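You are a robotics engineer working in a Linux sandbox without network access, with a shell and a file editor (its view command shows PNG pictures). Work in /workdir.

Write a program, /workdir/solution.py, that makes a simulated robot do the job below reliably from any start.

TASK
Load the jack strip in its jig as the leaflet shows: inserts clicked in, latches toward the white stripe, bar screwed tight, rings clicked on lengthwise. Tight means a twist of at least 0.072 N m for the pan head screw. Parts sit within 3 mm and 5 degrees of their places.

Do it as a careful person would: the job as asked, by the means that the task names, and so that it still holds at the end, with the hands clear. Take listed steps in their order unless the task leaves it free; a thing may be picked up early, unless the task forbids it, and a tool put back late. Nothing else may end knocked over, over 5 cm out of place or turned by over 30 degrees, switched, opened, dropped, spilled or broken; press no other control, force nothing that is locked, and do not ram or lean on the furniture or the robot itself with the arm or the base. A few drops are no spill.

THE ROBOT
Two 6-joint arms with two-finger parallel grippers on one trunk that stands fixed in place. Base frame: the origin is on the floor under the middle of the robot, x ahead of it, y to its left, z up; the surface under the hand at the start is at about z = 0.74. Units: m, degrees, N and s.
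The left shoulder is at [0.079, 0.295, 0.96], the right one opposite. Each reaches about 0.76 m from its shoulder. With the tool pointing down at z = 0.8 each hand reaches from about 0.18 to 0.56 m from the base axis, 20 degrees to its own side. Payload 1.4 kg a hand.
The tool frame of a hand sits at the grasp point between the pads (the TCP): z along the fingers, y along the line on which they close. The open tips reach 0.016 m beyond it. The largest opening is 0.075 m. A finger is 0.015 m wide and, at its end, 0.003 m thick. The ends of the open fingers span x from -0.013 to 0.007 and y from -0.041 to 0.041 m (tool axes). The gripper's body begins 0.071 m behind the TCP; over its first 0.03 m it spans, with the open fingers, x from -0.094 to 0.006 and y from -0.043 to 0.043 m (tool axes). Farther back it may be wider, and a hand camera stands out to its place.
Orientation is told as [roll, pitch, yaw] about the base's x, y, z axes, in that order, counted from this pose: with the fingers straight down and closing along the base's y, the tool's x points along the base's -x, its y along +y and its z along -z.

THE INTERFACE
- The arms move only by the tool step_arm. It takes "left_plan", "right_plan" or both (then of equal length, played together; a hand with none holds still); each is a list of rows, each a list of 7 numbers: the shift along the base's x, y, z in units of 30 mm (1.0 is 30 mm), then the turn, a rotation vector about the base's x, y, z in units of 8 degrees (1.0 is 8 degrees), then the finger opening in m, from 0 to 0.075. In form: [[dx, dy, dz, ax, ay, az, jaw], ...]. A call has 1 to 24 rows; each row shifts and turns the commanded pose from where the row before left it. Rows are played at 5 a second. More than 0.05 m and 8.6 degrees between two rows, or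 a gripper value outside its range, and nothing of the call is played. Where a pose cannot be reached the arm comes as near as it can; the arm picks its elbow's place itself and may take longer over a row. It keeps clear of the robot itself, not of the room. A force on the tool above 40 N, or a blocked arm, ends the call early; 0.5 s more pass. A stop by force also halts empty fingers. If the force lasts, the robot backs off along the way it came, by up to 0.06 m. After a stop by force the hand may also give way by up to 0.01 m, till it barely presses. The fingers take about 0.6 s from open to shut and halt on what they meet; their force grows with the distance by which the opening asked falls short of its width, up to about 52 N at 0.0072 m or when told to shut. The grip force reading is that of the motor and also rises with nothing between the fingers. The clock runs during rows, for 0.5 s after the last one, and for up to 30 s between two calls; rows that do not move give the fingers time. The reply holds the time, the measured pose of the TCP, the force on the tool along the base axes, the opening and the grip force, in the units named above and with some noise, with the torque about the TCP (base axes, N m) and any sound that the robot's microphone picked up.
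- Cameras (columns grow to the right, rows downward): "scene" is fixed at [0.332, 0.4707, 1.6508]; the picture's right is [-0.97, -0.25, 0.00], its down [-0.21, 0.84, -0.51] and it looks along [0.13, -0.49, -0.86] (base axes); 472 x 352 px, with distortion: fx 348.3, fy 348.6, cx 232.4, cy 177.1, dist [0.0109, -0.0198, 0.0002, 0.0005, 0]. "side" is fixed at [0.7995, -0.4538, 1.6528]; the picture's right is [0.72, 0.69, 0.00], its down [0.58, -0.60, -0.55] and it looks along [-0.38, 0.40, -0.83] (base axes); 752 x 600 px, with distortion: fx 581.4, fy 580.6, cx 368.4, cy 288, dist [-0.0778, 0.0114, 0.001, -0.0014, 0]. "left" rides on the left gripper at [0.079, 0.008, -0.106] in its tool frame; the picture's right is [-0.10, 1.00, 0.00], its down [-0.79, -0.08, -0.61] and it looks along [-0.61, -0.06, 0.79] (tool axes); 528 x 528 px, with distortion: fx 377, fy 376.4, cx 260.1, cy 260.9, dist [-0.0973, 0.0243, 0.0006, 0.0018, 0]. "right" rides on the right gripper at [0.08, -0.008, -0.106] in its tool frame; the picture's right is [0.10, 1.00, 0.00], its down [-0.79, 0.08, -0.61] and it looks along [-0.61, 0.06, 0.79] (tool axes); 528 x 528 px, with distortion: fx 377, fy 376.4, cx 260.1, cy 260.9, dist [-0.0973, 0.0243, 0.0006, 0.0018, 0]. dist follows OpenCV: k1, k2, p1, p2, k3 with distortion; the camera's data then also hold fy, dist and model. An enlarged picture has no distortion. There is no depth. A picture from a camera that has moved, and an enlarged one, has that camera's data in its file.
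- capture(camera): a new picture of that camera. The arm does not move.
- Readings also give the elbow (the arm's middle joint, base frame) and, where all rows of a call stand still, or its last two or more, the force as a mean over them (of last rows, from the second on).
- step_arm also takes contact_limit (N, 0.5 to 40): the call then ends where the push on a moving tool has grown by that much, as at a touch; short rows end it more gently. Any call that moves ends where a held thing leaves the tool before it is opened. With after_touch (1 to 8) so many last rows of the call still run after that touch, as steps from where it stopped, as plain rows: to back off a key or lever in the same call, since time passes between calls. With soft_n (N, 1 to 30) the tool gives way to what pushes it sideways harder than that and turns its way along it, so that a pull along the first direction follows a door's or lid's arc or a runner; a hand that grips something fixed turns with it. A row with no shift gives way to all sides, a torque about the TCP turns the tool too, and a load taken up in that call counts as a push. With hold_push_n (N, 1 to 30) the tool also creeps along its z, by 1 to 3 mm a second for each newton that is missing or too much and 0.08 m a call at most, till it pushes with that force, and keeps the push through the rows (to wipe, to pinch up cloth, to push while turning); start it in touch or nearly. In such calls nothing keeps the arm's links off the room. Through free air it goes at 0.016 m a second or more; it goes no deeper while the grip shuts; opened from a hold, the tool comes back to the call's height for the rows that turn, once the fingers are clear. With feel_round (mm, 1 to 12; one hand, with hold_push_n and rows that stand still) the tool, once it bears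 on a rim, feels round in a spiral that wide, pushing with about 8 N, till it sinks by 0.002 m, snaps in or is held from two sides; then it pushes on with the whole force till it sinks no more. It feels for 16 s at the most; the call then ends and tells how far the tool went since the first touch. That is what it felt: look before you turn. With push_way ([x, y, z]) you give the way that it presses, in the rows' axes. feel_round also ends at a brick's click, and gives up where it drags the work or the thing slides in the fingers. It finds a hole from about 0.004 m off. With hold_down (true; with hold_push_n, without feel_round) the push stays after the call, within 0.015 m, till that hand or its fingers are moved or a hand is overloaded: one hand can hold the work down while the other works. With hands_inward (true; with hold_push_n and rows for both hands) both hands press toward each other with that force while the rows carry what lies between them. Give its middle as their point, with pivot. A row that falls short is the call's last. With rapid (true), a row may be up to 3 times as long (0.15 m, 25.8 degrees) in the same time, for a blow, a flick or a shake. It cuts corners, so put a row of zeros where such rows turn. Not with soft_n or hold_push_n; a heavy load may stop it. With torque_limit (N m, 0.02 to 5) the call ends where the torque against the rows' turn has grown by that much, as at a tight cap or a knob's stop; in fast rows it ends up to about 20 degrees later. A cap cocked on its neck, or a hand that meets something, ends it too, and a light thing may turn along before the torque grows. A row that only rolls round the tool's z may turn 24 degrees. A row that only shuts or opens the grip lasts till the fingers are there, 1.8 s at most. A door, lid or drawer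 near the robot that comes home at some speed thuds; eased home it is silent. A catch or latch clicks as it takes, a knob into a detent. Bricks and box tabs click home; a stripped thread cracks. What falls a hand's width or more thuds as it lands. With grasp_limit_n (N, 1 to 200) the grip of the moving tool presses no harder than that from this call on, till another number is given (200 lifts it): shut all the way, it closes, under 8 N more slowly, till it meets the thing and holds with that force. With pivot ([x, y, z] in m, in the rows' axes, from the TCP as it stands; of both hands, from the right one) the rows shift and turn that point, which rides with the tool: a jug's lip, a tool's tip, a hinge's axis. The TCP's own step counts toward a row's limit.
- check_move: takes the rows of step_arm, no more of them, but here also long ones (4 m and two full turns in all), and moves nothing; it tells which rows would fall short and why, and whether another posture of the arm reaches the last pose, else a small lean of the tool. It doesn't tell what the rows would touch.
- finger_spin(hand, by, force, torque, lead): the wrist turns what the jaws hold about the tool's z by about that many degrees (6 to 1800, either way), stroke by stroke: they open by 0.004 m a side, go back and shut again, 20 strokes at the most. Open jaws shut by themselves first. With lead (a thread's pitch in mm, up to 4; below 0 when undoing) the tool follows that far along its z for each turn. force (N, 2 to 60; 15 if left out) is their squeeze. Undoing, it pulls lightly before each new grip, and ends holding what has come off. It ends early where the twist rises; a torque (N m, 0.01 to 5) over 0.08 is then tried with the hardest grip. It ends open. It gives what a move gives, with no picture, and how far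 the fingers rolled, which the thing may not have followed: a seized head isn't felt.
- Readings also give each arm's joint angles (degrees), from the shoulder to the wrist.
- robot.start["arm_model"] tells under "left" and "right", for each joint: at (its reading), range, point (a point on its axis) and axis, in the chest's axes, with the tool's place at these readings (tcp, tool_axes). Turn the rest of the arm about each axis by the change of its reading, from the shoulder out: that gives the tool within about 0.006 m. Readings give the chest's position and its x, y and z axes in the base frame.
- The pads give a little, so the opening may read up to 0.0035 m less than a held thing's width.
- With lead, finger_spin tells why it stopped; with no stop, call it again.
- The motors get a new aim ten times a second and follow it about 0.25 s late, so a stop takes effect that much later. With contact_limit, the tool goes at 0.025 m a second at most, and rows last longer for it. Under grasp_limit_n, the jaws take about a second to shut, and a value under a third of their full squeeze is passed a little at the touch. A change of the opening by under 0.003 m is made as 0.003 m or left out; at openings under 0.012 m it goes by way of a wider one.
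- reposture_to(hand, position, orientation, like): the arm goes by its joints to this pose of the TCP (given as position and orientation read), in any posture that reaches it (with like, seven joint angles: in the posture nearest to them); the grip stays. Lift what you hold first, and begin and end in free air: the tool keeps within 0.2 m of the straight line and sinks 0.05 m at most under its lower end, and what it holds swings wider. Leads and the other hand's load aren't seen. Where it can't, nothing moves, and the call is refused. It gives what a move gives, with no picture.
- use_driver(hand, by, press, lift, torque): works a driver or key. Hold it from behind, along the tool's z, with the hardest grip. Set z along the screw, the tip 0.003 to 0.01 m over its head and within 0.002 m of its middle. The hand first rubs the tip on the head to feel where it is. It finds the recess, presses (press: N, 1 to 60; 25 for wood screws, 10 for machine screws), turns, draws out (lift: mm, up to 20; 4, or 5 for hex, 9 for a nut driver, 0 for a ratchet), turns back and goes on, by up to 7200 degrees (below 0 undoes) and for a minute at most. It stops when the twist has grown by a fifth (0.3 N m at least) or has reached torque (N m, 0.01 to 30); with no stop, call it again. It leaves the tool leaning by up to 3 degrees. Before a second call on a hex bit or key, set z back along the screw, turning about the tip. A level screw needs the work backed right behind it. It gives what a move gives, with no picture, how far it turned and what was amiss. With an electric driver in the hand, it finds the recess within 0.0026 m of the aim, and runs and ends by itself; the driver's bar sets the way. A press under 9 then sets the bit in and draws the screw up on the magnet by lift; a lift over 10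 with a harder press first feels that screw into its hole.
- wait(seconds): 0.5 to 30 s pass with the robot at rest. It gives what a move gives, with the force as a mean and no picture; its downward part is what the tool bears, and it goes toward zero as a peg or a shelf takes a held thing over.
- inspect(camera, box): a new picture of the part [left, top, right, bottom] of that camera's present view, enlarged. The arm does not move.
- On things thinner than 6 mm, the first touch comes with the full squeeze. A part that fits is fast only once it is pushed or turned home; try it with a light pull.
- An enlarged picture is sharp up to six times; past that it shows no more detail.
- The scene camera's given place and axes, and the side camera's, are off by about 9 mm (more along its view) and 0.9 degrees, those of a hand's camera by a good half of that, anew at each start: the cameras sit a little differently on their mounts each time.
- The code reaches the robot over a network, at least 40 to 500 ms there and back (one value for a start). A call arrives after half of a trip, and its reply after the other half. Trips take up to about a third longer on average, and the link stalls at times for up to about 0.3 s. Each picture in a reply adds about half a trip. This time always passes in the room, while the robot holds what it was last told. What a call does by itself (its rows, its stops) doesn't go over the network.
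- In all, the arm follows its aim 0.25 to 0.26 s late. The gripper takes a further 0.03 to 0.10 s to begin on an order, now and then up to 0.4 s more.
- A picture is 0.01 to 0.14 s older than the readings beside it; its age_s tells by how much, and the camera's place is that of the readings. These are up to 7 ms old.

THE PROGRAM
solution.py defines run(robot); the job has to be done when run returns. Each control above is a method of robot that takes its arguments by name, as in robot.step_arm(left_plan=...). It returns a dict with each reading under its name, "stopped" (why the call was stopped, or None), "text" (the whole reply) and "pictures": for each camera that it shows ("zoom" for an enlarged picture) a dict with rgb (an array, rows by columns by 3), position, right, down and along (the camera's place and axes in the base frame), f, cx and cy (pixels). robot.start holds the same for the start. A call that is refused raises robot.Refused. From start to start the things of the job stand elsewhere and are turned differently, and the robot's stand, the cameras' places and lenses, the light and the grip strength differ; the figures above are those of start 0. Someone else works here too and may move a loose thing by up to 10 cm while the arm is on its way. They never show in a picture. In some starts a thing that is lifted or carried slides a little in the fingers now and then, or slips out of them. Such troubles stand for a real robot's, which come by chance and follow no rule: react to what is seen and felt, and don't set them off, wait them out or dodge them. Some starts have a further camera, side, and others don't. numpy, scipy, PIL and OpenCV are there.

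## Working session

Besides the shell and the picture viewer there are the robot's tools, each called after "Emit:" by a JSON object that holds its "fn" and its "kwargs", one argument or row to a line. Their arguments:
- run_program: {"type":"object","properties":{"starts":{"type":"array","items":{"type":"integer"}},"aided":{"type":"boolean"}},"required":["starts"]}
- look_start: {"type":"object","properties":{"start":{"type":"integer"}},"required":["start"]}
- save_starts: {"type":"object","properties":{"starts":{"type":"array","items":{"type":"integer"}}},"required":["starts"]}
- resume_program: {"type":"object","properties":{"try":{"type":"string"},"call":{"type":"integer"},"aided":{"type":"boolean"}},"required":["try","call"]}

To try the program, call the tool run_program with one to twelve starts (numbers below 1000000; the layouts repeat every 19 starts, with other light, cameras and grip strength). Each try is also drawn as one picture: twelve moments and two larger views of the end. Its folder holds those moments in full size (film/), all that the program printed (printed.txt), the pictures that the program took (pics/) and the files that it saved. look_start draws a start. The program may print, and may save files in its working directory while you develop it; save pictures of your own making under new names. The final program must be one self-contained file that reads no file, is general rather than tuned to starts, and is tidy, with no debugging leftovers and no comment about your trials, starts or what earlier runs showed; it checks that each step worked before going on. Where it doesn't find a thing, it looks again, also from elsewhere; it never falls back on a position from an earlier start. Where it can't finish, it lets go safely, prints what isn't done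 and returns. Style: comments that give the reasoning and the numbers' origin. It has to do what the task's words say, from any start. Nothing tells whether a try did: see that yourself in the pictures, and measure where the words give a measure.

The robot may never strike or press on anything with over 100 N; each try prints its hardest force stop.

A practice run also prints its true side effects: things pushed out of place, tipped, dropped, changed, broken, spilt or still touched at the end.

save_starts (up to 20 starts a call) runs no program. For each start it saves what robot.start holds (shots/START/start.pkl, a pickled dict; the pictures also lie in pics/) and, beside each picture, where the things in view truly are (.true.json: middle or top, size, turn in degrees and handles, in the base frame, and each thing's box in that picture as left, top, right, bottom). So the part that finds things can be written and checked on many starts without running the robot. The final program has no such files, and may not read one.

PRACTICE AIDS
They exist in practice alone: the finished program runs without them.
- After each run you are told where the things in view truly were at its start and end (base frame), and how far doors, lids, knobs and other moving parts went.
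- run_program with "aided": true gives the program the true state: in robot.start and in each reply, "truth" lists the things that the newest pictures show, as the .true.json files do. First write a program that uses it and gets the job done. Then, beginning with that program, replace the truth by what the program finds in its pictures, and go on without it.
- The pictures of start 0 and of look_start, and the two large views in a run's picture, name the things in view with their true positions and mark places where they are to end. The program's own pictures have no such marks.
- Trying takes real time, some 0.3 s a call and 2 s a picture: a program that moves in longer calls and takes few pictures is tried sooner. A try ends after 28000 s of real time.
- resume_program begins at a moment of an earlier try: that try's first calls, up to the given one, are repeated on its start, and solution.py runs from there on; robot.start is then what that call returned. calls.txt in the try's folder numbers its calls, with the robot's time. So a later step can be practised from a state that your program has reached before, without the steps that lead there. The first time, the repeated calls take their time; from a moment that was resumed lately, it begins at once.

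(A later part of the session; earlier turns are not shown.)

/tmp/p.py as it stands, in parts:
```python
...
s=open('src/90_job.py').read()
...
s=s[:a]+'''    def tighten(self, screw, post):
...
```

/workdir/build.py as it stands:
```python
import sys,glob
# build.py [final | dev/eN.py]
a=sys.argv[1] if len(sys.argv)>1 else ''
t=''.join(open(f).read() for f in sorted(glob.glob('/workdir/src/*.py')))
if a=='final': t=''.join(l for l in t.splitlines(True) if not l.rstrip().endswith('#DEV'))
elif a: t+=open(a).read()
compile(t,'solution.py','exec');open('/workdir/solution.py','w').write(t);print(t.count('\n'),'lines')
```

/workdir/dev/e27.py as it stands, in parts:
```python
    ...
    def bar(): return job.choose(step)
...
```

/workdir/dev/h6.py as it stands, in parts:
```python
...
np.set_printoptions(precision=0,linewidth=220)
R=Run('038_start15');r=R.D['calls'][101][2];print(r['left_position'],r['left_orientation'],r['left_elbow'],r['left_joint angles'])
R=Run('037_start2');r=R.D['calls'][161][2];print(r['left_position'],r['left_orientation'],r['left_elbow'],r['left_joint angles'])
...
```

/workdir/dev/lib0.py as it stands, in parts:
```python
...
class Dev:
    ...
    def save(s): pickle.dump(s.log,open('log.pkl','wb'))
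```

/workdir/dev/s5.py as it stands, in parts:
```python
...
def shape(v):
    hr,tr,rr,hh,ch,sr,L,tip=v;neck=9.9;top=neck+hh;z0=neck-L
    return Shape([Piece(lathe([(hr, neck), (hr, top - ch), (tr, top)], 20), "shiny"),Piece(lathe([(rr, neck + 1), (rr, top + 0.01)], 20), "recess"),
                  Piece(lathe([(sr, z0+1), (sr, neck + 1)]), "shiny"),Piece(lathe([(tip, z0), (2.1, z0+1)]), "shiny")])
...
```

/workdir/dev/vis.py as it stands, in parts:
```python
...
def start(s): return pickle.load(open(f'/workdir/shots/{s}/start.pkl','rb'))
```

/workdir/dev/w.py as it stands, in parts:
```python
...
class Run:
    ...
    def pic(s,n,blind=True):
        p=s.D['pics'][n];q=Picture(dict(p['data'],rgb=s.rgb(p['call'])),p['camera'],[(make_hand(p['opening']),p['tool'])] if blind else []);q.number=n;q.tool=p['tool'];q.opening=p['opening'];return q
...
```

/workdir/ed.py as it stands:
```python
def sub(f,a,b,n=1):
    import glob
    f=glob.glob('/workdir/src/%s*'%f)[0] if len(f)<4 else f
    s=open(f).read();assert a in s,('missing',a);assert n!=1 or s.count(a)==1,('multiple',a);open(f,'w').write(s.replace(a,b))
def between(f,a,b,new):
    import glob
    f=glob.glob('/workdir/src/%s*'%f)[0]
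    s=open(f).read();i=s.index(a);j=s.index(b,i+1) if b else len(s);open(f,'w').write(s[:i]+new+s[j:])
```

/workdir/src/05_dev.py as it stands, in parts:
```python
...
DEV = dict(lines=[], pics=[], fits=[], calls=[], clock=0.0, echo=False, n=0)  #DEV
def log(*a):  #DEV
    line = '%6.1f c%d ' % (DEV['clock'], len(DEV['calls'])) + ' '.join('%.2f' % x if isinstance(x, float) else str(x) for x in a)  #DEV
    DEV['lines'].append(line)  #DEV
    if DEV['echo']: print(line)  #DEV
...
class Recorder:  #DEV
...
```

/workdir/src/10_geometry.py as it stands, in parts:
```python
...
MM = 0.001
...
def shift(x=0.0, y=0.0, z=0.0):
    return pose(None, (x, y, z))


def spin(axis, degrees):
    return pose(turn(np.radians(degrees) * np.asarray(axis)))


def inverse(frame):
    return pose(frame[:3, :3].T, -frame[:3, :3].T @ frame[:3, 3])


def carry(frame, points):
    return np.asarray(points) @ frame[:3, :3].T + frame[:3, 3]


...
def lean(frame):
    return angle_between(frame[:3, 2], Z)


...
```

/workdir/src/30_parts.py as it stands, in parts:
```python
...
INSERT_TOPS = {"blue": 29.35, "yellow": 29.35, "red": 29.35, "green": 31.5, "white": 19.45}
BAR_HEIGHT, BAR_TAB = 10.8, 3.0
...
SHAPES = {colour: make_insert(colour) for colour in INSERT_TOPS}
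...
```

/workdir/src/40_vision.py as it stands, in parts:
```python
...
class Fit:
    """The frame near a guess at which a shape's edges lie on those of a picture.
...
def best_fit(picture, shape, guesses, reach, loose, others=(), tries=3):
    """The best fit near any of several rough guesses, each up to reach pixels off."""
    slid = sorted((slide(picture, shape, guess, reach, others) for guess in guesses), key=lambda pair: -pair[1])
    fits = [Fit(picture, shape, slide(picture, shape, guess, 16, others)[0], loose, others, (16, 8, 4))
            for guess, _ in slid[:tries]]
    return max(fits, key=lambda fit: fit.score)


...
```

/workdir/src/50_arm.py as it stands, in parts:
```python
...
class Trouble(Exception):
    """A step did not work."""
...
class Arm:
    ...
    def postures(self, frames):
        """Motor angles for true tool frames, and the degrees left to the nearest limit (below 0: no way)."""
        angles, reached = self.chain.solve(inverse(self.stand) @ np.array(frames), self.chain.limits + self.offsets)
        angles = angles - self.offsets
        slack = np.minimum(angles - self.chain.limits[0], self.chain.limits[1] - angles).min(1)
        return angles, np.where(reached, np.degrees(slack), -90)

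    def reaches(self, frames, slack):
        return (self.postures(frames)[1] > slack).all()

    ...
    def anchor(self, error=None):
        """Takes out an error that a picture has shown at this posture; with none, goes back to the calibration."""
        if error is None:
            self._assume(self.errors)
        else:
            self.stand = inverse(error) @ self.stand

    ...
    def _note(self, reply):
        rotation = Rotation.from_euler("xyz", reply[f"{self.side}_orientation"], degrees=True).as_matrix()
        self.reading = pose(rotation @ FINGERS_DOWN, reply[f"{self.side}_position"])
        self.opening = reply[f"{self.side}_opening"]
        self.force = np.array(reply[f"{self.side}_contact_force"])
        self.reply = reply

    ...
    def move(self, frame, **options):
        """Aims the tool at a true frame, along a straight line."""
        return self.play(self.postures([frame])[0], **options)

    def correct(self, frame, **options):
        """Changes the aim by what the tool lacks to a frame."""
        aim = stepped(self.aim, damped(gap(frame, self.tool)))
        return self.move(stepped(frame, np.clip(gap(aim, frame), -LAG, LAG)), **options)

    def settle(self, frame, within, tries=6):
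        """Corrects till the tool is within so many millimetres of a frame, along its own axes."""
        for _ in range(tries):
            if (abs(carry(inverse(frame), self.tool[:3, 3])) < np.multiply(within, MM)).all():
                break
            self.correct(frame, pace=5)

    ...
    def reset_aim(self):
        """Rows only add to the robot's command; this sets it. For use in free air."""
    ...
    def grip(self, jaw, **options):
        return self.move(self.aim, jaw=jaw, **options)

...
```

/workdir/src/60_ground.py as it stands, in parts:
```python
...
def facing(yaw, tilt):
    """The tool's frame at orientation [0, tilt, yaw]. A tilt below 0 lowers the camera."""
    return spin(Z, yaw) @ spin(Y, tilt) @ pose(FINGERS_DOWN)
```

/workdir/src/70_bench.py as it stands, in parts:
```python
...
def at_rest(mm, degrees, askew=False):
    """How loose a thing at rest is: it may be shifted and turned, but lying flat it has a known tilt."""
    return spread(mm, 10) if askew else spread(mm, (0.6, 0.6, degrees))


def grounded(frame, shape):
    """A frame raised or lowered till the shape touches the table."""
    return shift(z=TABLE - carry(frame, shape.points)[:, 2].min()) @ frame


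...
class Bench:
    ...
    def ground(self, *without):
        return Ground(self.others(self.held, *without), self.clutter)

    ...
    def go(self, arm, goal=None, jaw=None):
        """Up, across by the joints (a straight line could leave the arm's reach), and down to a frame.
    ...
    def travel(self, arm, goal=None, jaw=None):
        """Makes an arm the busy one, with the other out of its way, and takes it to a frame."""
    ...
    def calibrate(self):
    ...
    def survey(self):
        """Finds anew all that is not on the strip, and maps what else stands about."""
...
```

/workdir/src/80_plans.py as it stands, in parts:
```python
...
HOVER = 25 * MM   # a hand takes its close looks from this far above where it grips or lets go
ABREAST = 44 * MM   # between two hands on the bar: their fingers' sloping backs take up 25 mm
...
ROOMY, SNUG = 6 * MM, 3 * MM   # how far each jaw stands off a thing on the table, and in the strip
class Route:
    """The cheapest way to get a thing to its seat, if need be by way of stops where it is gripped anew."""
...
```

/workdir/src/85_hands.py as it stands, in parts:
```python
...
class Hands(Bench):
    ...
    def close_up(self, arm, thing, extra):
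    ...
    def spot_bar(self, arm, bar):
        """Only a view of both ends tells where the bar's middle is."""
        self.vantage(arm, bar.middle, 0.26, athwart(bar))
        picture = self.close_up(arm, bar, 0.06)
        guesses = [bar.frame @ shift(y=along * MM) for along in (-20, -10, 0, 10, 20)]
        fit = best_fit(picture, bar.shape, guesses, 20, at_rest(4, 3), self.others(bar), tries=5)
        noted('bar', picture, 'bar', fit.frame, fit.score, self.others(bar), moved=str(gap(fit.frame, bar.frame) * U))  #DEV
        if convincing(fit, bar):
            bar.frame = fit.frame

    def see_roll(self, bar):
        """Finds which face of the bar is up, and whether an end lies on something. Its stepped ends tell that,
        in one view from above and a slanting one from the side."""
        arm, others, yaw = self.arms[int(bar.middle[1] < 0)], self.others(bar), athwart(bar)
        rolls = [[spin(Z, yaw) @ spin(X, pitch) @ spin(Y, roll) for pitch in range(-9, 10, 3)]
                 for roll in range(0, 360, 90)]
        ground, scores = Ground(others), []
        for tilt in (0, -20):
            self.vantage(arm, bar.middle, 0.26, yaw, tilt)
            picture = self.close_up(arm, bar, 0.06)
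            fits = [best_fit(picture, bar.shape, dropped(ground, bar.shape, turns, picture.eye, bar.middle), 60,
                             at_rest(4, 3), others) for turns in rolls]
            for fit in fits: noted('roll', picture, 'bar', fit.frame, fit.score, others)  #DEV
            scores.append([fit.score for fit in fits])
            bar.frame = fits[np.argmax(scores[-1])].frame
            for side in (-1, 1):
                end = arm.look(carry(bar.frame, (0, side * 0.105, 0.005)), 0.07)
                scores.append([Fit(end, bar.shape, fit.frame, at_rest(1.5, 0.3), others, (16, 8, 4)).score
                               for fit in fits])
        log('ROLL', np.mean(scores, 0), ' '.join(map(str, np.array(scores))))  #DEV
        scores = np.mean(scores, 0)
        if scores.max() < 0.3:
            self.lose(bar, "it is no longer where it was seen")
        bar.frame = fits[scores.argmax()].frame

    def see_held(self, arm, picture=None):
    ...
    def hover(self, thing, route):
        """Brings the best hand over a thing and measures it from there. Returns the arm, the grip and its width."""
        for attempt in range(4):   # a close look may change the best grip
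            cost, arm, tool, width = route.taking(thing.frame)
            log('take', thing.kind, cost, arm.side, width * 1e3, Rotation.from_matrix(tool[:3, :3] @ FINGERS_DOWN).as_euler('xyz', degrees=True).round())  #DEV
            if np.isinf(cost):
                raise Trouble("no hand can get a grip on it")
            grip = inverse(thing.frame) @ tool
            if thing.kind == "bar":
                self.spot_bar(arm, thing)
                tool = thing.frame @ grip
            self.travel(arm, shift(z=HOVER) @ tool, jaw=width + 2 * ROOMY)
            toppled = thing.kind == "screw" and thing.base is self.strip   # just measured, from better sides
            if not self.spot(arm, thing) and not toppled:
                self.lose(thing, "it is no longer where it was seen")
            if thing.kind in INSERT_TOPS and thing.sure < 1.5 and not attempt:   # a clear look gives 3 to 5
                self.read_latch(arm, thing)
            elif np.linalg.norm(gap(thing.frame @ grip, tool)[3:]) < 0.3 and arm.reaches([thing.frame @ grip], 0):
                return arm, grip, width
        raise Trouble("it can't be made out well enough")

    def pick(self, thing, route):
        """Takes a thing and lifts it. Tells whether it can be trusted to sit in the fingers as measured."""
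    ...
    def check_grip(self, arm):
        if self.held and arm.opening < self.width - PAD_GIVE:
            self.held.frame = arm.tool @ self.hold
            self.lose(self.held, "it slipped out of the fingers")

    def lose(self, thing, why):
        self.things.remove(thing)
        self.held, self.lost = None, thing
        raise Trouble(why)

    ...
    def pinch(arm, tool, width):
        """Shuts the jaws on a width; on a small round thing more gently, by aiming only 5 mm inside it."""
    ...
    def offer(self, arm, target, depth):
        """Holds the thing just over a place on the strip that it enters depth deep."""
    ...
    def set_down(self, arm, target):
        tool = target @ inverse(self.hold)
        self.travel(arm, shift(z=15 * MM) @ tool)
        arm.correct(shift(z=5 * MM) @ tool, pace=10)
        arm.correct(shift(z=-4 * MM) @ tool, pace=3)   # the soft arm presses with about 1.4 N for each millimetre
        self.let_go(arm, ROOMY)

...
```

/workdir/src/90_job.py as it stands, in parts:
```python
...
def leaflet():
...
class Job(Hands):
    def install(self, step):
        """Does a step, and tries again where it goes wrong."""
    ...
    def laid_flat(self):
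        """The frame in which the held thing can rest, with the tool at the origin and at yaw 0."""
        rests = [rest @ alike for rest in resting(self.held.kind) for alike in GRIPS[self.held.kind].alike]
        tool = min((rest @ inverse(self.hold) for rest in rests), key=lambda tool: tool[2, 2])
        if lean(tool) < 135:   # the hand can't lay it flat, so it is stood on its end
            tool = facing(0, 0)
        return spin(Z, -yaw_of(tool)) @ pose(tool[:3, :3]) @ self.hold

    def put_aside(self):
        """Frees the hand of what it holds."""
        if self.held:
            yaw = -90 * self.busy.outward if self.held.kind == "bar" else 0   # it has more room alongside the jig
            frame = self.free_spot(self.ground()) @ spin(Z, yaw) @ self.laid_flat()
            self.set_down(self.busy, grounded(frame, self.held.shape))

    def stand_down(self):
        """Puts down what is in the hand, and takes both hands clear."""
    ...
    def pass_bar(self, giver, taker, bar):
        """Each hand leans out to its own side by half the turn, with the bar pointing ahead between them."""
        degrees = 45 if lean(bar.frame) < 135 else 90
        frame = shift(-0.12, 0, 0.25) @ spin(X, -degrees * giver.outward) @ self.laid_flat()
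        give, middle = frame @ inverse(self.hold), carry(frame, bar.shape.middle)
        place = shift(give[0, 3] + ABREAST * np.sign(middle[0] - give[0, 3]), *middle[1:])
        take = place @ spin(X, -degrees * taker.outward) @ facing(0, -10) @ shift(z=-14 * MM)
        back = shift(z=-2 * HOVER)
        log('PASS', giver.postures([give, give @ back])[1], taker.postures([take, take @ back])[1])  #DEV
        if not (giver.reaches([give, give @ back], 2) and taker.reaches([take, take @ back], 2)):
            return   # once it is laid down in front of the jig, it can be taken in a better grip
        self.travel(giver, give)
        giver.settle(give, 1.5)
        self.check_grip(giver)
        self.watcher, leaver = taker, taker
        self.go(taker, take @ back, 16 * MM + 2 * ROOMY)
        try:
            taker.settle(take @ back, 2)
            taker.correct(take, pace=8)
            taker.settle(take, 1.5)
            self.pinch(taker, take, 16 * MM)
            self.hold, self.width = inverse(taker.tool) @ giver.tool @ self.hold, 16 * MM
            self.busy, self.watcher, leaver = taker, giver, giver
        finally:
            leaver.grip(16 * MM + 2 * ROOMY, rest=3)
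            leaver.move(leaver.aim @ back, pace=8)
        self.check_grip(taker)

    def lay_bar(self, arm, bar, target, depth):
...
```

```bash
cd /workdir && for r in 019_start38 021_start51 032_start66 032_start72; do echo "== $r"; [ -f runs/$r/log.txt ] && { n=$(grep -n "left the tool" runs/$r/log.txt | head -5 | cut -d: -f1); for k in $n; do if sed -n "1,${k}p" runs/$r/log.txt | grep STEP | tail -1 | grep -q bar; then sed -n "$((k-4)),$((k+150))p" runs/$r/log.txt | grep -E "TRUE cable|left the tool|TROUBLE|STEP|fit adopt.*bar|fit bar|take" | cut -c1-170 | head -12; fi; done; }; done
```

```text
== 019_start38
 941.9 c554   TRUE cable support bar [0.459, 0.2, 0.746] 1.00 0
 941.9 c554   mv l 25 [-47.4 202.2  72.5] lag [-51.  199.1   5.    0.8   0.2  91. ] F [ 0.5  0.1 -1.2] T [0.01, 0.01, 0.01] jaw 0.00 40.00  stopped in row 3 (left hand): 
 941.9 c554 TROUBLE the left arm was stopped on its way
 941.9 c554 STEP the bar 1
 953.7 c563   fit adopt p319 bar [-46.8 201.1 -31.8  -0.4   0.   91.2] 0.73 0.90
 953.7 c563 take bar 11.01 left 16.10 [ -0. -25.   1.]
 959.4 c565   fit bar p320 bar [-45.4 199.7 -30.   -0.5  -0.1  91. ] 0.59 [ 1.45 -1.44  1.77  0.05 -0.17 -0.28]
 969.9 c570   TRUE cable support bar [0.46, 0.2, 0.746] 1.00 0
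 971.6 c571   TRUE cable support bar [0.458, 0.2, 0.768] 1.00 0
 977.9 c573   TRUE cable support bar [0.506, 0.004, 0.824] -89.00 1
 980.8 c576   TRUE cable support bar [0.506, 0.002, 0.823] -90.00 1
 982.8 c578   TRUE cable support bar [0.503, 0.001, 0.818] -90.00 1
== 021_start51
1027.7 c524   TRUE cable support bar [0.521, 0.199, 0.746] 12.00 0
1029.8 c525   TRUE cable support bar [0.519, 0.2, 0.746] 12.00 0
1029.8 c525   mv l 5 [ 10.1 197.    8.8] lag [-0.3  1.1 -3.1  0.3  0.   0.1] F [ 3.1 -1.2  0.1] T [0.03, 0.02, -0.02] jaw 0.00 40.10  stopped in row 5 (left hand): the he
1029.8 c525 TROUBLE it slipped out of the fingers
1029.8 c525 STEP the bar 1
1042.2 c534   fit adopt p301 bar [ 13.5 200.3 -36.8  -0.7   0.1 102.2] 0.58 0.84
1042.2 c534 take bar 2.36 left 16.10 [ -1. -25.  12.]
1048.0 c536   fit bar p302 bar [ 10.  199.6 -30.5  -0.5   0.1 102.1] 0.61 [-3.51 -0.67  6.33  0.09  0.15 -0.14]
1061.1 c542   TRUE cable support bar [0.516, 0.201, 0.766] 12.00 0
1067.8 c544   TRUE cable support bar [0.511, 0.028, 0.828] -78.00 2
1069.9 c545   TRUE cable support bar [0.505, 0.005, 0.822] -89.00 1
1069.9 c546   TRUE cable support bar [0.506, 0.005, 0.822] -89.00 1
== 032_start66
 207.5 c91   TRUE cable support bar [0.502, 0.226, 0.746] 6.00 0
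 207.5 c91   mv l 37 [ -5.8 221.1  74.7] lag [ -4.1 212.9   9.1  -0.3  -0.6  96.4] F [ 0.4 -0.9 -1.2] T [0.03, -0.04, 0.01] jaw 0.00 40.60  stopped in row 7 (left hand): 
 207.5 c91 TROUBLE the left arm was stopped on its way
 207.5 c91 STEP the bar 1
 226.9 c102   fit adopt p48 bar [ -2.8 227.8 -33.2  -0.5   0.1  96.5] 0.69 0.91
 226.9 c102 take bar 2.31 left 16.10 [ -0. -25.   7.]
 234.4 c105   fit bar p49 bar [ -3.9 225.4 -30.8  -0.4   0.1  96. ] 0.62 [-1.17 -2.36  2.39  0.04  0.06 -0.44]
 247.0 c111   TRUE cable support bar [0.502, 0.228, 0.746] 7.00 0
 248.7 c112   TRUE cable support bar [0.5, 0.228, 0.764] 7.00 0
 255.3 c114   TRUE cable support bar [0.522, 0.079, 0.849] -60.00 4
 259.2 c115   TRUE cable support bar [0.505, 0.007, 0.822] -89.00 1
 269.4 c120   TRUE cable support bar [0.506, 0.002, 0.824] -90.00 1
== 032_start72
 224.6 c91   TRUE cable support bar [0.571, 0.195, 0.746] -19.00 0
 224.6 c91   mv l 31 [ 61.8 193.4  55.9] lag [ 60.3 186.8 -11.2   2.7  -0.1  71.8] F [ 5.1 -1.8 -0.6] T [-0.05, 0.0, 0.03] jaw 0.00 36.30  stopped in row 4 (left hand): t
 224.6 c91 TROUBLE the left arm was stopped on its way
 224.6 c91 STEP the bar 1
 246.7 c102   fit adopt p48 bar [  66.8  197.3  -34.1    0.6   -0.1 -108.9] 0.63 0.90
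 246.7 c102 take bar 3.20 left 16.10 [  0. -25. -19.]
 253.3 c104   fit bar p49 bar [  65.9  194.6  -28.5    0.8    0.3 -109.5] 0.52 [-0.84 -2.69  5.58  0.34  0.03 -0.55]
 268.6 c111   TRUE cable support bar [0.569, 0.196, 0.767] -19.00 1
 275.3 c113   TRUE cable support bar [0.505, 0.004, 0.84] -89.00 1
 277.5 c114   TRUE cable support bar [0.504, 0.005, 0.821] -90.00 1
 288.5 c119   TRUE cable support bar [0.507, 0.002, 0.824] -90.00 1
 292.6 c122   TRUE cable support bar [0.505, 0.001, 0.82] -90.00 1
```

```bash
cd /workdir && cat > p_.py <<'EOF'
from ed import *
sub('85','''for along in (-20, -10, 0, 10, 20)]
        fit = best_fit(picture, bar.shape''','''for along in range(-100, 101, 10)]
        fit = best_fit(picture, bar.shape''')
sub('85','''    def see_roll(self, bar):''','''    def slid(self, arm, bar):
        """A bar that was moved lengthwise still matches along its edges. Tells whether it fits better further on."""
        picture, others, steps = self.close_up(arm, bar, 0.06), self.others(bar), np.arange(-100, 101, 10)
        fits = [Fit(picture, bar.shape, bar.frame @ shift(y=along), at_rest(3, 1), others, (12, 6, 3))
                for along in steps * MM]
        log('SLID', steps[np.argmax([fit.score for fit in fits])])  #DEV
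        return abs(steps[np.argmax([fit.score for fit in fits])]) > 10

    def see_roll(self, bar):''')
sub('85','''            if thing.kind in INSERT_TOPS and thing.sure < 1.5 and not attempt: ''','''            if thing.kind == "bar" and not attempt and self.slid(arm, thing):
                continue
            if thing.kind in INSERT_TOPS and thing.sure < 1.5 and not attempt: ''')
sub('85','''        bar.frame = fits[scores.argmax()].frame
''','''        # A side's plain outline fits any bar fairly well; it gains 0.15 or so where it is the right one.
        bar.frame = fits[(scores - (0, 0.07, 0, 0.07)).argmax()].frame
''')
sub('90','''@ facing(0, -10) @ shift(z=-14 * MM)''','''@ facing(0, -10) @ shift(z=-8 * MM)''')
EOF
python3 p_.py; rm p_.py; cd dev; cat > b2.py <<'EOF'
from w import *
from multiprocessing import Pool
def one(name):
    try: R=Run(name)
    except Exception as e: return []
    out=[]
    for f in [f for f in R.fits if f['tag']=='bar'][:3]:
            p=R.pic(f['pic'])
            others=[(SHAPES[a],b) for a,b in f['others']]
            res=[]
            for off in (3,-64,47):
                g=f['frame']@shift(1*MM,off*MM)
                fit=best_fit(p,SHAPES['bar'],[g@shift(y=a*MM) for a in range(-100,101,10)],20,at_rest(4,3),others,tries=5)
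                res.append('%5.1f %.2f'%((inverse(f['frame'])@fit.frame)[1,3]*1e3,fit.score))
            out.append('%s p%d %.2f  %s'%(name,f['pic'],f['score'],' | '.join(res)))
    return out
names=[os.path.basename(d) for d in sorted(glob.glob('/workdir/runs/040_*')+glob.glob('/workdir/runs/034_*')+glob.glob('/workdir/runs/028_*'))]
with Pool(2) as P:
    for o in P.imap(one,names):
        for l in o: print(l)
EOF
python3 b2.py
```

```text
multiprocessing.pool.RemoteTraceback: 
"""
Traceback (most recent call last):
  File "/workdir/dev/b2.py", line 8, in one
    p=R.pic(f['pic'])
  File "/workdir/dev/w.py", line 23, in pic
    p=s.D['pics'][n];q=Picture(dict(p['data'],rgb=s.rgb(p['call'])),p['camera'],[(make_hand(p['opening']),p['tool'])] if blind else []);q.number=n;q.tool=p['tool'];q.opening=p['opening'];return q
                                                  ~~~~~^^^^^^^^^^^
  File "/workdir/dev/w.py", line 21, in rgb
    def rgb(s,call): return cv2.imread(s.files[s.zooms.index(call)])[:,:,::-1].copy()
                                       ~~~~~~~^^^^^^^^^^^^^^^^^^^^^
IndexError: list index out of range
"""

The above exception was the direct cause of the following exception:

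Traceback (most recent call last):
  File "/workdir/dev/b2.py", line 19, in <module>
    for o in P.imap(one,names):
             ~~~~~~^^^^^^^^^^^
IndexError: list index out of range
```

```bash
cd /workdir/dev; sed -i "s/+glob.glob('\/workdir\/runs\/028_\*')//" b2.py; timeout 560 python3 b2.py
```

```text
034_start83 p308 0.56   -0.0 0.56 |  -0.0 0.56 |  -0.0 0.56
034_start84 p270 0.55   -0.0 0.55 |  -0.0 0.55 |  -0.0 0.55
034_start85 p255 0.63    0.0 0.63 |   0.0 0.63 |   0.0 0.63
034_start86 p235 0.61    0.0 0.61 |   0.0 0.61 |   0.0 0.61
034_start87 p334 0.54   -0.0 0.53 |   0.0 0.54 |  -0.0 0.54
034_start88 p280 0.62    0.1 0.62 |   0.1 0.62 |   0.1 0.62
034_start89 p355 0.60    0.0 0.60 |   0.0 0.60 |   0.0 0.60
034_start90 p399 0.52   -0.0 0.52 |  -0.0 0.52 |  -0.0 0.52
034_start91 p277 0.55   -0.0 0.55 |  -0.0 0.55 |  -0.0 0.55
034_start92 p244 0.62    0.1 0.62 |   0.0 0.62 |   0.0 0.62
034_start93 p250 0.58   -0.0 0.59 |  -0.0 0.59 |  -0.0 0.59
034_start94 p270 0.56    0.0 0.56 |  -0.0 0.56 |   0.0 0.56
040_start15 p42 0.53    0.0 0.53 |   0.0 0.53 |   0.1 0.53
040_start15 p50 0.66    0.1 0.66 |   0.1 0.66 |   0.1 0.66
040_start15 p94 0.60    0.3 0.61 |   0.6 0.61 |   0.6 0.61
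040_start2 p47 0.64    0.0 0.64 |   0.0 0.64 |   0.0 0.64
040_start2 p65 0.64    0.0 0.64 |   0.0 0.64 |   0.0 0.64
040_start2 p73 0.66    0.0 0.66 |  -0.0 0.66 |  -0.0 0.66
040_start7 p45 0.55   -0.0 0.55 |   0.1 0.56 |  -0.0 0.55
040_start7 p63 0.54   -0.1 0.55 |  -0.1 0.55 |  -0.1 0.55
040_start7 p71 0.60   -0.0 0.60 |  -0.0 0.60 |  -0.0 0.60
040_start96 p45 0.61   -0.0 0.61 |  -0.0 0.61 |  -0.1 0.61
040_start96 p53 0.61   -0.3 0.62 |  -0.1 0.62 |  -0.2 0.62
040_start96 p97 0.67    0.1 0.68 |   0.1 0.68 |   0.1 0.68
```

```bash
cd /workdir && cat > p_.py <<'EOF'
from ed import *
between('85','    def slid(self, arm, bar):','    def see_roll(','''    def slid(self, arm, bar):
        """A bar that was moved lengthwise still matches along its edges. Tells whether it fits better further on."""
        picture, others = self.close_up(arm, bar, 0.06), self.others(bar)
        scores = {along: Fit(picture, bar.shape, bar.frame @ shift(y=along * MM), at_rest(3, 1), others,
                             (12, 6, 3)).score for along in range(-100, 101, 10)}
        log('SLID', max(scores, key=scores.get))  #DEV
        return abs(max(scores, key=scores.get)) > 10

''')
between('90','    def pass_bar(self, giver, taker, bar):','    def lay_bar(','''    def pass_bar(self, giver, taker, bar):
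        """Each hand leans out to its own side by half the turn, with the bar pointing ahead between them.
        The wrists bend that far only at about the shoulders' height."""
        degrees, width = 45 if lean(bar.frame) < 135 else 90, 16 * MM
        frame = shift(-0.12, 0, 0.25) @ spin(X, -degrees * giver.outward) @ self.laid_flat()
        give, middle = frame @ inverse(self.hold), carry(frame, bar.shape.middle)
        place = shift(give[0, 3] + ABREAST * np.sign(middle[0] - give[0, 3]), *middle[1:])
        # The fingers aim 13 mm deep, since each hand may be 4 mm short in a posture so far from its calibration.
        take = place @ spin(X, -degrees * taker.outward) @ facing(0, -10) @ shift(z=-8 * MM)
        back = shift(z=-2 * HOVER)
        log('PASS', giver.postures([give, give @ back])[1], taker.postures([take, take @ back])[1])  #DEV
        if not (giver.reaches([give, give @ back], 2) and taker.reaches([take, take @ back], 2)):
            return   # once it is laid down in front of the jig, it can be taken in a better grip
        self.travel(giver, give)
        giver.settle(give, 1.5)
        self.check_grip(giver)
        self.watcher = taker
        self.go(taker, take @ back, width + 2 * ROOMY)
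        try:
            taker.settle(take @ back, 2)
            taker.correct(take, pace=8)
            taker.settle(take, 1.5)
            self.pinch(taker, take, width)
            self.hold, self.width = inverse(taker.tool) @ giver.tool @ self.hold, width
            self.busy, self.watcher = taker, giver
        finally:   # whichever hand does not keep the bar
            self.watcher.grip(width + 2 * ROOMY, rest=3)
            self.watcher.move(self.watcher.aim @ back, pace=8)
        self.check_grip(taker)

''')
EOF
python3 p_.py; rm p_.py
cat > dev/e28.py <<'EOF'


def run(robot):
    robot = Recorder(robot); job = Job(robot)
    step = next(s for s in leaflet() if s.kind == 'bar')
    rng = np.random.default_rng(int(abs(robot.start['left_position'][0]) * 1e6))
    def lie(b, side):
        log('LIE')
        m = b.shape.middle
        flip = shift(*m) @ spin(Y, 180) @ shift(*-m)
        b.frame = b.frame @ flip
        real, real2 = job.spot, job.spot_bar
        def wrap(f):
            def g(arm, thing):
                thing.frame = thing.frame @ flip
                ok = f(arm, thing)
                thing.frame = thing.frame @ flip
                return ok
            return g
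        job.spot, job.spot_bar, job.slid, job.see_held = wrap(real), wrap(real2), wrap(job.slid), lambda arm, picture=None: True
        try:
            [a.anchor() for a in job.arms]; job.pick(b, Route(job.arms, job.ground(b), 'bar', grounded(b.frame, b.shape), []))
        finally:
            del job.spot, job.spot_bar, job.see_held, job.slid
        if side:
            b.frame, job.hold = b.frame @ flip, job.hold @ flip
            job.pinch = lambda arm, tool, width: Job.pinch(arm, tool, BAR_HEIGHT * MM)
            job.check_grip = lambda arm: None
        try:
            job.pass_bar(job.busy, job.arms[job.busy is job.arms[0]], b)
            if back_home:
                job.set_down(job.busy, grounded(home @ job.laid_flat() @ shift(), b.shape))
            else:
                job.put_aside()
        finally:
            if side: del job.pinch, job.check_grip
        job.lose(b, 'lie')
    back_home = False
    todo = list('DDFSD')
    def fetch(thing, seat, regrip):
        robot.save()
        if todo and todo[0] in 'FS' and not job.held:
            what = todo.pop(0); log('DO', what); lie(thing, what == 'S')
        return Job.fetch(job, thing, seat, regrip)
    def lay(arm, bar, target, depth):
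        if not todo or todo[0] != 'D': return Job.lay_bar(job, arm, bar, target, depth)
        todo.pop(0)
        row = int(rng.integers(3, 12 if len(todo) else 18)); log('DO D', row)
        real = arm.robot
        class Drop:
            Refused = real.Refused
            def step_arm(s, **k):
                key = arm.side + '_plan'; rows = [list(r) for r in k[key]][:row + 3]
                for r in rows[row:]: r[6] = 0.06
                arm.robot = real
                real.step_arm(**{key: rows})
                reply = real.step_arm(**{key: [[0] * 6 + [0.0]] * 5})
                arm._note(reply); arm.command = arm.reading; arm.jaw = 0; arm.reset_aim()
                raise Trouble('dropped on purpose')
        arm.robot = Drop()
        job.offer(arm, target, depth)
    job.fetch, job.lay_bar = fetch, lay
    try:
        job.calibrate(); job.survey()
        job.install(step); print('installed')
    except Exception as trouble:
        import traceback; traceback.print_exc(file=__import__('sys').stdout)
    robot.save(); job.stand_down(); robot.save()
EOF
python3 build.py dev/e28.py
```

```text
2503 lines
```

Emit:
{"fn": "run_program", "kwargs": {
  "starts": [96,15,2,7,10,13,4,18],
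  "aided": true
}}

```text
start 96: the program ran to its end; ended at 811 s after 429 calls; force stops 1, the hardest at 41 N; side effects: none; picture: runs/041_start96/film.png
truly, at the start (base frame, m): cable support bar middle [0.518, 0.201, 0.746], turned 3.0 degrees; blue data jack middle [0.475, 0.277, 0.755], turned -111.0 degrees; yellow phone jack middle [0.374, -0.161, 0.755], turned -98.0 degrees; white coax coupler middle [0.403, 0.245, 0.757], turned -115.0 degrees; blue data jack middle [0.411, -0.19, 0.755], turned 4.0 degrees; green fiber coupler middle [0.415, -0.238, 0.756], turned -100.0 degrees; red alarm jack middle [0.516, 0.27, 0.755], turned 59.0 degrees; blue data jack middle [0.517, 0.343, 0.755], turned -114.0 degrees; white coax coupler middle [0.419, -0.14, 0.757], turned -69.0 degrees; yellow phone jack middle [0.511, -0.232, 0.755], turned 4.0 degrees; green fiber coupler middle [0.627, -0.174, 0.756], turned -97.0 degrees; pan head screw middle [0.6, 0.36, 0.757], turned -90.0 degrees; orange cable ring middle [0.6, -0.245, 0.762], turned 0.0 degrees; orange cable ring middle [0.6, -0.295, 0.762], turned 0.0 degrees; cross screwdriver middle [0.527, -0.436, 0.755], turned 23.0 degrees
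truly, at the end (base frame, m): cable support bar middle [0.506, 0.0, 0.81], turned -90.0 degrees; blue data jack middle [0.475, 0.277, 0.755], turned -111.0 degrees; yellow phone jack middle [0.374, -0.161, 0.755], turned -98.0 degrees; white coax coupler middle [0.403, 0.245, 0.757], turned -115.0 degrees; blue data jack middle [0.411, -0.19, 0.755], turned 4.0 degrees; green fiber coupler middle [0.415, -0.238, 0.756], turned -100.0 degrees; red alarm jack middle [0.516, 0.27, 0.755], turned 59.0 degrees; blue data jack middle [0.517, 0.343, 0.755], turned -114.0 degrees; white coax coupler middle [0.419, -0.14, 0.757], turned -69.0 degrees; yellow phone jack middle [0.511, -0.232, 0.755], turned 4.0 degrees; green fiber coupler middle [0.627, -0.174, 0.756], turned -97.0 degrees; pan head screw middle [0.6, 0.36, 0.757], turned -90.0 degrees; orange cable ring middle [0.6, -0.245, 0.762], turned 0.0 degrees; orange cable ring middle [0.6, -0.295, 0.762], turned 0.0 degrees; cross screwdriver middle [0.527, -0.436, 0.755], turned 23.0 degrees
the bar: dropped on purpose
the bar: dropped on purpose
the bar: lie
the bar: lie
the bar: dropped on purpose
installed

start 15: the program ran to its end; ended at 860 s after 385 calls; force stops 0; side effects: none; picture: runs/041_start15/film.png
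truly, at the start (base frame, m): cable support bar middle [0.571, 0.192, 0.746], turned -18.0 degrees; blue data jack middle [0.363, 0.266, 0.755], turned -94.0 degrees; yellow phone jack middle [0.465, -0.193, 0.755], turned -67.0 degrees; white coax coupler middle [0.519, 0.377, 0.757], turned -88.0 degrees; blue data jack middle [0.387, -0.155, 0.755], turned 33.0 degrees; green fiber coupler middle [0.356, -0.276, 0.756], turned -100.0 degrees; red alarm jack middle [0.467, 0.27, 0.755], turned 54.0 degrees; blue data jack middle [0.502, 0.337, 0.755], turned -123.0 degrees; white coax coupler middle [0.55, -0.198, 0.757], turned -90.0 degrees; yellow phone jack middle [0.434, -0.366, 0.755], turned -28.0 degrees; green fiber coupler middle [0.539, -0.299, 0.756], turned -124.0 degrees; pan head screw middle [0.6, 0.36, 0.757], turned -90.0 degrees; orange cable ring middle [0.6, -0.245, 0.762], turned 0.0 degrees; orange cable ring middle [0.6, -0.295, 0.762], turned 0.0 degrees; cross screwdriver middle [0.667, -0.421, 0.755], turned -22.0 degrees
truly, at the end (base frame, m): cable support bar middle [0.505, 0.0, 0.81], turned -90.0 degrees; blue data jack middle [0.363, 0.266, 0.755], turned -94.0 degrees; yellow phone jack middle [0.465, -0.193, 0.755], turned -67.0 degrees; white coax coupler middle [0.519, 0.377, 0.757], turned -88.0 degrees; blue data jack middle [0.387, -0.155, 0.755], turned 33.0 degrees; green fiber coupler middle [0.356, -0.276, 0.756], turned -100.0 degrees; red alarm jack middle [0.467, 0.27, 0.755], turned 54.0 degrees; blue data jack middle [0.502, 0.337, 0.755], turned -123.0 degrees; white coax coupler middle [0.55, -0.198, 0.757], turned -90.0 degrees; yellow phone jack middle [0.434, -0.366, 0.755], turned -28.0 degrees;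 green fiber coupler middle [0.539, -0.299, 0.756], turned -124.0 degrees; pan head screw middle [0.6, 0.36, 0.757], turned -90.0 degrees; orange cable ring middle [0.6, -0.245, 0.762], turned 0.0 degrees; orange cable ring middle [0.6, -0.295, 0.762], turned 0.0 degrees
the bar: dropped on purpose
the bar: dropped on purpose
the bar: it slipped out of the fingers
the bar: lie
the bar: dropped on purpose
installed

start 2: the program ran to its end; ended at 745 s after 373 calls; force stops 0; side effects: none; picture: runs/041_start2/film.png
truly, at the start (base frame, m): cable support bar middle [0.519, 0.194, 0.746], turned 16.0 degrees; blue data jack middle [0.452, 0.286, 0.755], turned -56.0 degrees; yellow phone jack middle [0.437, -0.252, 0.755], turned -42.0 degrees; white coax coupler middle [0.536, 0.346, 0.757], turned -77.0 degrees; blue data jack middle [0.495, -0.26, 0.755], turned 11.0 degrees; green fiber coupler middle [0.341, -0.252, 0.756], turned -112.0 degrees; red alarm jack middle [0.507, 0.267, 0.755], turned 71.0 degrees; blue data jack middle [0.489, 0.345, 0.755], turned -136.0 degrees; white coax coupler middle [0.609, -0.145, 0.757], turned -90.0 degrees; yellow phone jack middle [0.466, -0.348, 0.755], turned -8.0 degrees; green fiber coupler middle [0.548, -0.199, 0.756], turned -106.0 degrees; pan head screw middle [0.6, 0.36, 0.757], turned -90.0 degrees; orange cable ring middle [0.6, -0.245, 0.762], turned 0.0 degrees; pan head screw middle [0.6, 0.31, 0.757], turned -90.0 degrees; orange cable ring middle [0.6, -0.295, 0.762], turned 0.0 degrees; cross screwdriver middle [0.584, -0.434, 0.755], turned -20.0 degrees
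truly, at the end (base frame, m): cable support bar middle [0.505, 0.0, 0.81], turned -90.0 degrees; blue data jack middle [0.452, 0.286, 0.755], turned -56.0 degrees; yellow phone jack middle [0.437, -0.252, 0.755], turned -42.0 degrees; white coax coupler middle [0.536, 0.346, 0.757], turned -77.0 degrees; blue data jack middle [0.495, -0.26, 0.755], turned 11.0 degrees; green fiber coupler middle [0.341, -0.252, 0.756], turned -112.0 degrees; red alarm jack middle [0.507, 0.267, 0.755], turned 71.0 degrees; blue data jack middle [0.489, 0.345, 0.755], turned -136.0 degrees; white coax coupler middle [0.609, -0.145, 0.757], turned -90.0 degrees; yellow phone jack middle [0.466, -0.348, 0.755], turned -8.0 degrees; green fiber coupler middle [0.548, -0.199, 0.756], turned -106.0 degrees; pan head screw middle [0.6, 0.36, 0.757], turned -90.0 degrees; orange cable ring middle [0.6, -0.245, 0.762], turned 0.0 degrees; pan head screw middle [0.6, 0.31, 0.757], turned -90.0 degrees; orange cable ring middle [0.6, -0.295, 0.762], turned 0.0 degrees; cross screwdriver middle [0.584, -0.434, 0.755], turned -20.0 degrees
the bar: dropped on purpose
the bar: dropped on purpose
the bar: lie
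the bar: it is no longer where it was seen
the bar: dropped on purpose
installed

start 7: the program ran to its end; ended at 881 s after 464 calls; force stops 0; side effects: none; picture: runs/041_start7/film.png
truly, at the start (base frame, m): cable support bar middle [0.518, 0.228, 0.746], turned -6.0 degrees; blue data jack middle [0.404, 0.278, 0.755], turned -77.0 degrees; yellow phone jack middle [0.424, -0.221, 0.755], turned -89.0 degrees; white coax coupler middle [0.468, 0.374, 0.757], turned -93.0 degrees; blue data jack middle [0.342, -0.274, 0.755], turned 4.0 degrees; green fiber coupler middle [0.412, -0.359, 0.756], turned -107.0 degrees; red alarm jack middle [0.536, 0.284, 0.755], turned 110.0 degrees; blue data jack middle [0.415, 0.354, 0.755], turned -76.0 degrees; white coax coupler middle [0.536, -0.221, 0.757], turned -56.0 degrees; yellow phone jack middle [0.492, -0.253, 0.755], turned 20.0 degrees; green fiber coupler middle [0.657, -0.201, 0.756], turned -102.0 degrees; orange cable ring middle [0.6, -0.245, 0.762], turned 0.0 degrees; pan head screw middle [0.6, 0.31, 0.757], turned -90.0 degrees; orange cable ring middle [0.6, -0.295, 0.762], turned 0.0 degrees; jack strip middle [0.505, 0.0, 0.784], turned -90.0 degrees; cross screwdriver middle [0.651, -0.432, 0.755], turned 19.0 degrees
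truly, at the end (base frame, m): cable support bar middle [0.505, -0.001, 0.81], turned -90.0 degrees; blue data jack middle [0.404, 0.278, 0.755], turned -77.0 degrees; yellow phone jack middle [0.424, -0.221, 0.755], turned -89.0 degrees; white coax coupler middle [0.468, 0.374, 0.757], turned -93.0 degrees; blue data jack middle [0.342, -0.274, 0.755], turned 4.0 degrees; green fiber coupler middle [0.412, -0.359, 0.756], turned -107.0 degrees; red alarm jack middle [0.536, 0.284, 0.755], turned 110.0 degrees; blue data jack middle [0.415, 0.354, 0.755], turned -76.0 degrees; white coax coupler middle [0.536, -0.221, 0.757], turned -56.0 degrees; yellow phone jack middle [0.492, -0.253, 0.755], turned 20.0 degrees; green fiber coupler middle [0.657, -0.201, 0.756], turned -102.0 degrees; orange cable ring middle [0.6, -0.245, 0.762], turned 0.0 degrees; pan head screw middle [0.6, 0.31, 0.757], turned -90.0 degrees; orange cable ring middle [0.6, -0.295, 0.762], turned 0.0 degrees
the bar: dropped on purpose
the bar: it is no longer where it was seen
the bar: dropped on purpose
the bar: lie
the bar: lie
the bar: dropped on purpose
installed

start 10: the program ran to its end; ended at 821 s after 427 calls; force stops 0; side effects: none; picture: runs/041_start10/film.png
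truly, at the start (base frame, m): cable support bar middle [0.564, 0.213, 0.746], turned 2.0 degrees; blue data jack middle [0.481, 0.255, 0.755], turned -120.0 degrees; yellow phone jack middle [0.373, -0.193, 0.755], turned -69.0 degrees; white coax coupler middle [0.425, 0.336, 0.757], turned -53.0 degrees; blue data jack middle [0.478, -0.21, 0.755], turned 37.0 degrees; green fiber coupler middle [0.347, -0.276, 0.756], turned -101.0 degrees; red alarm jack middle [0.547, 0.302, 0.755], turned 85.0 degrees; blue data jack middle [0.491, 0.298, 0.755], turned -143.0 degrees; white coax coupler middle [0.42, -0.147, 0.757], turned -73.0 degrees; yellow phone jack middle [0.54, -0.346, 0.755], turned 9.0 degrees; green fiber coupler middle [0.412, -0.313, 0.756], turned -58.0 degrees; pan head screw middle [0.6, 0.36, 0.757], turned -90.0 degrees; orange cable ring middle [0.6, -0.245, 0.762], turned 0.0 degrees; orange cable ring middle [0.6, -0.295, 0.762], turned 0.0 degrees
truly, at the end (base frame, m): cable support bar middle [0.505, -0.001, 0.81], turned -90.0 degrees; blue data jack middle [0.481, 0.255, 0.755], turned -120.0 degrees; yellow phone jack middle [0.373, -0.193, 0.755], turned -69.0 degrees; white coax coupler middle [0.425, 0.336, 0.757], turned -53.0 degrees; blue data jack middle [0.478, -0.21, 0.755], turned 37.0 degrees; green fiber coupler middle [0.347, -0.276, 0.756], turned -101.0 degrees; red alarm jack middle [0.547, 0.302, 0.755], turned 85.0 degrees; blue data jack middle [0.491, 0.298, 0.755], turned -143.0 degrees; white coax coupler middle [0.42, -0.147, 0.757], turned -73.0 degrees; yellow phone jack middle [0.54, -0.346, 0.755], turned 9.0 degrees; green fiber coupler middle [0.412, -0.313, 0.756], turned -58.0 degrees; pan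 head screw middle [0.6, 0.36, 0.757], turned -90.0 degrees; orange cable ring middle [0.6, -0.245, 0.762], turned 0.0 degrees; orange cable ring middle [0.6, -0.295, 0.762], turned 0.0 degrees
the bar: dropped on purpose
the bar: dropped on purpose
the bar: lie
the bar: lie
the bar: dropped on purpose
installed

start 13: the program ran to its end; ended at 862 s after 416 calls; force stops 0; side effects: none; picture: runs/041_start13/film.png
truly, at the start (base frame, m): cable support bar middle [0.521, 0.198, 0.746], turned 12.0 degrees; blue data jack middle [0.401, 0.289, 0.755], turned -94.0 degrees; yellow phone jack middle [0.423, -0.264, 0.755], turned -75.0 degrees; white coax coupler middle [0.498, 0.366, 0.757], turned -94.0 degrees; blue data jack middle [0.341, -0.187, 0.755], turned 26.0 degrees; green fiber coupler middle [0.494, -0.325, 0.756], turned -97.0 degrees; red alarm jack middle [0.519, 0.297, 0.755], turned 73.0 degrees; blue data jack middle [0.359, 0.326, 0.755], turned -99.0 degrees; white coax coupler middle [0.524, -0.228, 0.757], turned -85.0 degrees; yellow phone jack middle [0.522, -0.27, 0.755], turned 18.0 degrees; green fiber coupler middle [0.431, -0.193, 0.756], turned -99.0 degrees; pan head screw middle [0.6, 0.36, 0.757], turned -90.0 degrees; orange cable ring middle [0.6, -0.245, 0.762], turned 0.0 degrees; pan head screw middle [0.6, 0.31, 0.757], turned -90.0 degrees; orange cable ring middle [0.6, -0.295, 0.762], turned 0.0 degrees; cross screwdriver middle [0.599, -0.415, 0.755], turned -12.0 degrees
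truly, at the end (base frame, m): cable support bar middle [0.505, 0.0, 0.81], turned -90.0 degrees; blue data jack middle [0.401, 0.289, 0.755], turned -94.0 degrees; yellow phone jack middle [0.423, -0.264, 0.755], turned -75.0 degrees; white coax coupler middle [0.498, 0.366, 0.757], turned -94.0 degrees; blue data jack middle [0.341, -0.187, 0.755], turned 26.0 degrees; green fiber coupler middle [0.494, -0.325, 0.756], turned -97.0 degrees; red alarm jack middle [0.519, 0.297, 0.755], turned 73.0 degrees; blue data jack middle [0.359, 0.326, 0.755], turned -99.0 degrees; white coax coupler middle [0.524, -0.228, 0.757], turned -85.0 degrees; yellow phone jack middle [0.522, -0.27, 0.755], turned 18.0 degrees; green fiber coupler middle [0.431, -0.193, 0.756], turned -99.0 degrees; pan head screw middle [0.6, 0.36, 0.757], turned -90.0 degrees; orange cable ring middle [0.6, -0.245, 0.762], turned 0.0 degrees; pan head screw middle [0.6, 0.31, 0.757], turned -90.0 degrees; orange cable ring middle [0.6, -0.295, 0.762], turned 0.0 degrees; cross screwdriver middle [0.599, -0.415, 0.755], turned -12.0 degrees
the bar: dropped on purpose
the bar: dropped on purpose
the bar: lie
the bar: lie
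the bar: dropped on purpose
installed

start 4: the program ran to its end; ended at 888 s after 431 calls; force stops 0; side effects: none; picture: runs/041_start4/film.png
truly, at the start (base frame, m): cable support bar middle [0.532, 0.198, 0.746], turned -19.0 degrees; blue data jack middle [0.355, 0.176, 0.755], turned -103.0 degrees; yellow phone jack middle [0.403, -0.26, 0.755], turned -73.0 degrees; white coax coupler middle [0.544, 0.359, 0.757], turned -76.0 degrees; blue data jack middle [0.491, -0.306, 0.755], turned 6.0 degrees; green fiber coupler middle [0.409, -0.314, 0.756], turned -119.0 degrees; red alarm jack middle [0.48, 0.283, 0.755], turned 72.0 degrees; blue data jack middle [0.428, 0.32, 0.755], turned -111.0 degrees; white coax coupler middle [0.628, -0.153, 0.757], turned -80.0 degrees; yellow phone jack middle [0.543, -0.343, 0.755], turned -12.0 degrees; green fiber coupler middle [0.552, -0.301, 0.756], turned -61.0 degrees; pan head screw middle [0.6, 0.36, 0.757], turned -90.0 degrees; orange cable ring middle [0.6, -0.245, 0.762], turned 0.0 degrees; pan head screw middle [0.6, 0.31, 0.757], turned -90.0 degrees; orange cable ring middle [0.6, -0.295, 0.762], turned 0.0 degrees; jack strip middle [0.505, 0.0, 0.784], turned -90.0 degrees
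truly, at the end (base frame, m): cable support bar middle [0.506, -0.001, 0.81], turned -90.0 degrees; blue data jack middle [0.355, 0.176, 0.755], turned -103.0 degrees; yellow phone jack middle [0.403, -0.26, 0.755], turned -73.0 degrees; white coax coupler middle [0.544, 0.359, 0.757], turned -76.0 degrees; blue data jack middle [0.491, -0.306, 0.755], turned 6.0 degrees; green fiber coupler middle [0.409, -0.314, 0.756], turned -119.0 degrees; red alarm jack middle [0.48, 0.283, 0.755], turned 72.0 degrees; blue data jack middle [0.428, 0.32, 0.755], turned -111.0 degrees; white coax coupler middle [0.628, -0.153, 0.757], turned -80.0 degrees; yellow phone jack middle [0.543, -0.343, 0.755], turned -12.0 degrees; green fiber coupler middle [0.552, -0.301, 0.756], turned -61.0 degrees; pan head screw middle [0.6, 0.36, 0.757], turned -90.0 degrees; orange cable ring middle [0.6, -0.245, 0.762], turned 0.0 degrees; pan head screw middle [0.6, 0.31, 0.757], turned -90.0 degrees; orange cable ring middle [0.6, -0.295, 0.762], turned 0.0 degrees; cross screwdriver middle [0.557, -0.428, 0.755], turned -12.0 degrees
the bar: dropped on purpose
the bar: dropped on purpose
the bar: lie
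the bar: lie
the bar: dropped on purpose
installed

start 18: the program ran to its end; ended at 875 s after 442 calls; force stops 0; side effects: none; picture: runs/041_start18/film.png
truly, at the start (base frame, m): cable support bar middle [0.489, 0.23, 0.746], turned -6.0 degrees; blue data jack middle [0.429, 0.294, 0.755], turned -100.0 degrees; yellow phone jack middle [0.534, -0.227, 0.755], turned -104.0 degrees; white coax coupler middle [0.541, 0.352, 0.757], turned -83.0 degrees; blue data jack middle [0.354, -0.261, 0.755], turned 11.0 degrees; green fiber coupler middle [0.398, -0.317, 0.756], turned -112.0 degrees; red alarm jack middle [0.482, 0.279, 0.755], turned 94.0 degrees; blue data jack middle [0.548, 0.28, 0.755], turned -111.0 degrees; white coax coupler middle [0.583, -0.132, 0.757], turned -105.0 degrees; yellow phone jack middle [0.49, -0.316, 0.755], turned -12.0 degrees; green fiber coupler middle [0.549, -0.302, 0.756], turned -91.0 degrees; pan head screw middle [0.6, 0.36, 0.757], turned -90.0 degrees; orange cable ring middle [0.6, -0.245, 0.762], turned 0.0 degrees; pan head screw middle [0.6, 0.31, 0.757], turned -90.0 degrees; orange cable ring middle [0.6, -0.295, 0.762], turned 0.0 degrees; cross screwdriver middle [0.603, -0.429, 0.755], turned -3.0 degrees
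truly, at the end (base frame, m): cable support bar middle [0.504, 0.0, 0.81], turned -90.0 degrees; blue data jack middle [0.429, 0.294, 0.755], turned -100.0 degrees; yellow phone jack middle [0.534, -0.227, 0.755], turned -104.0 degrees; white coax coupler middle [0.541, 0.352, 0.757], turned -83.0 degrees; blue data jack middle [0.354, -0.261, 0.755], turned 11.0 degrees; green fiber coupler middle [0.398, -0.317, 0.756], turned -112.0 degrees; red alarm jack middle [0.482, 0.279, 0.755], turned 94.0 degrees; blue data jack middle [0.548, 0.28, 0.755], turned -111.0 degrees; white coax coupler middle [0.583, -0.132, 0.757], turned -105.0 degrees; yellow phone jack middle [0.49, -0.316, 0.755], turned -12.0 degrees; green fiber coupler middle [0.549, -0.302, 0.756], turned -91.0 degrees; pan head screw middle [0.6, 0.36, 0.757], turned -90.0 degrees; orange cable ring middle [0.6, -0.245, 0.762], turned 0.0 degrees; pan head screw middle [0.6, 0.31, 0.757], turned -90.0 degrees; orange cable ring middle [0.6, -0.295, 0.762], turned 0.0 degrees; cross screwdriver middle [0.603, -0.429, 0.755], turned -3.0 degrees
the bar: dropped on purpose
the bar: dropped on purpose
the bar: lie
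the bar: lie
the bar: dropped on purpose
installed
```

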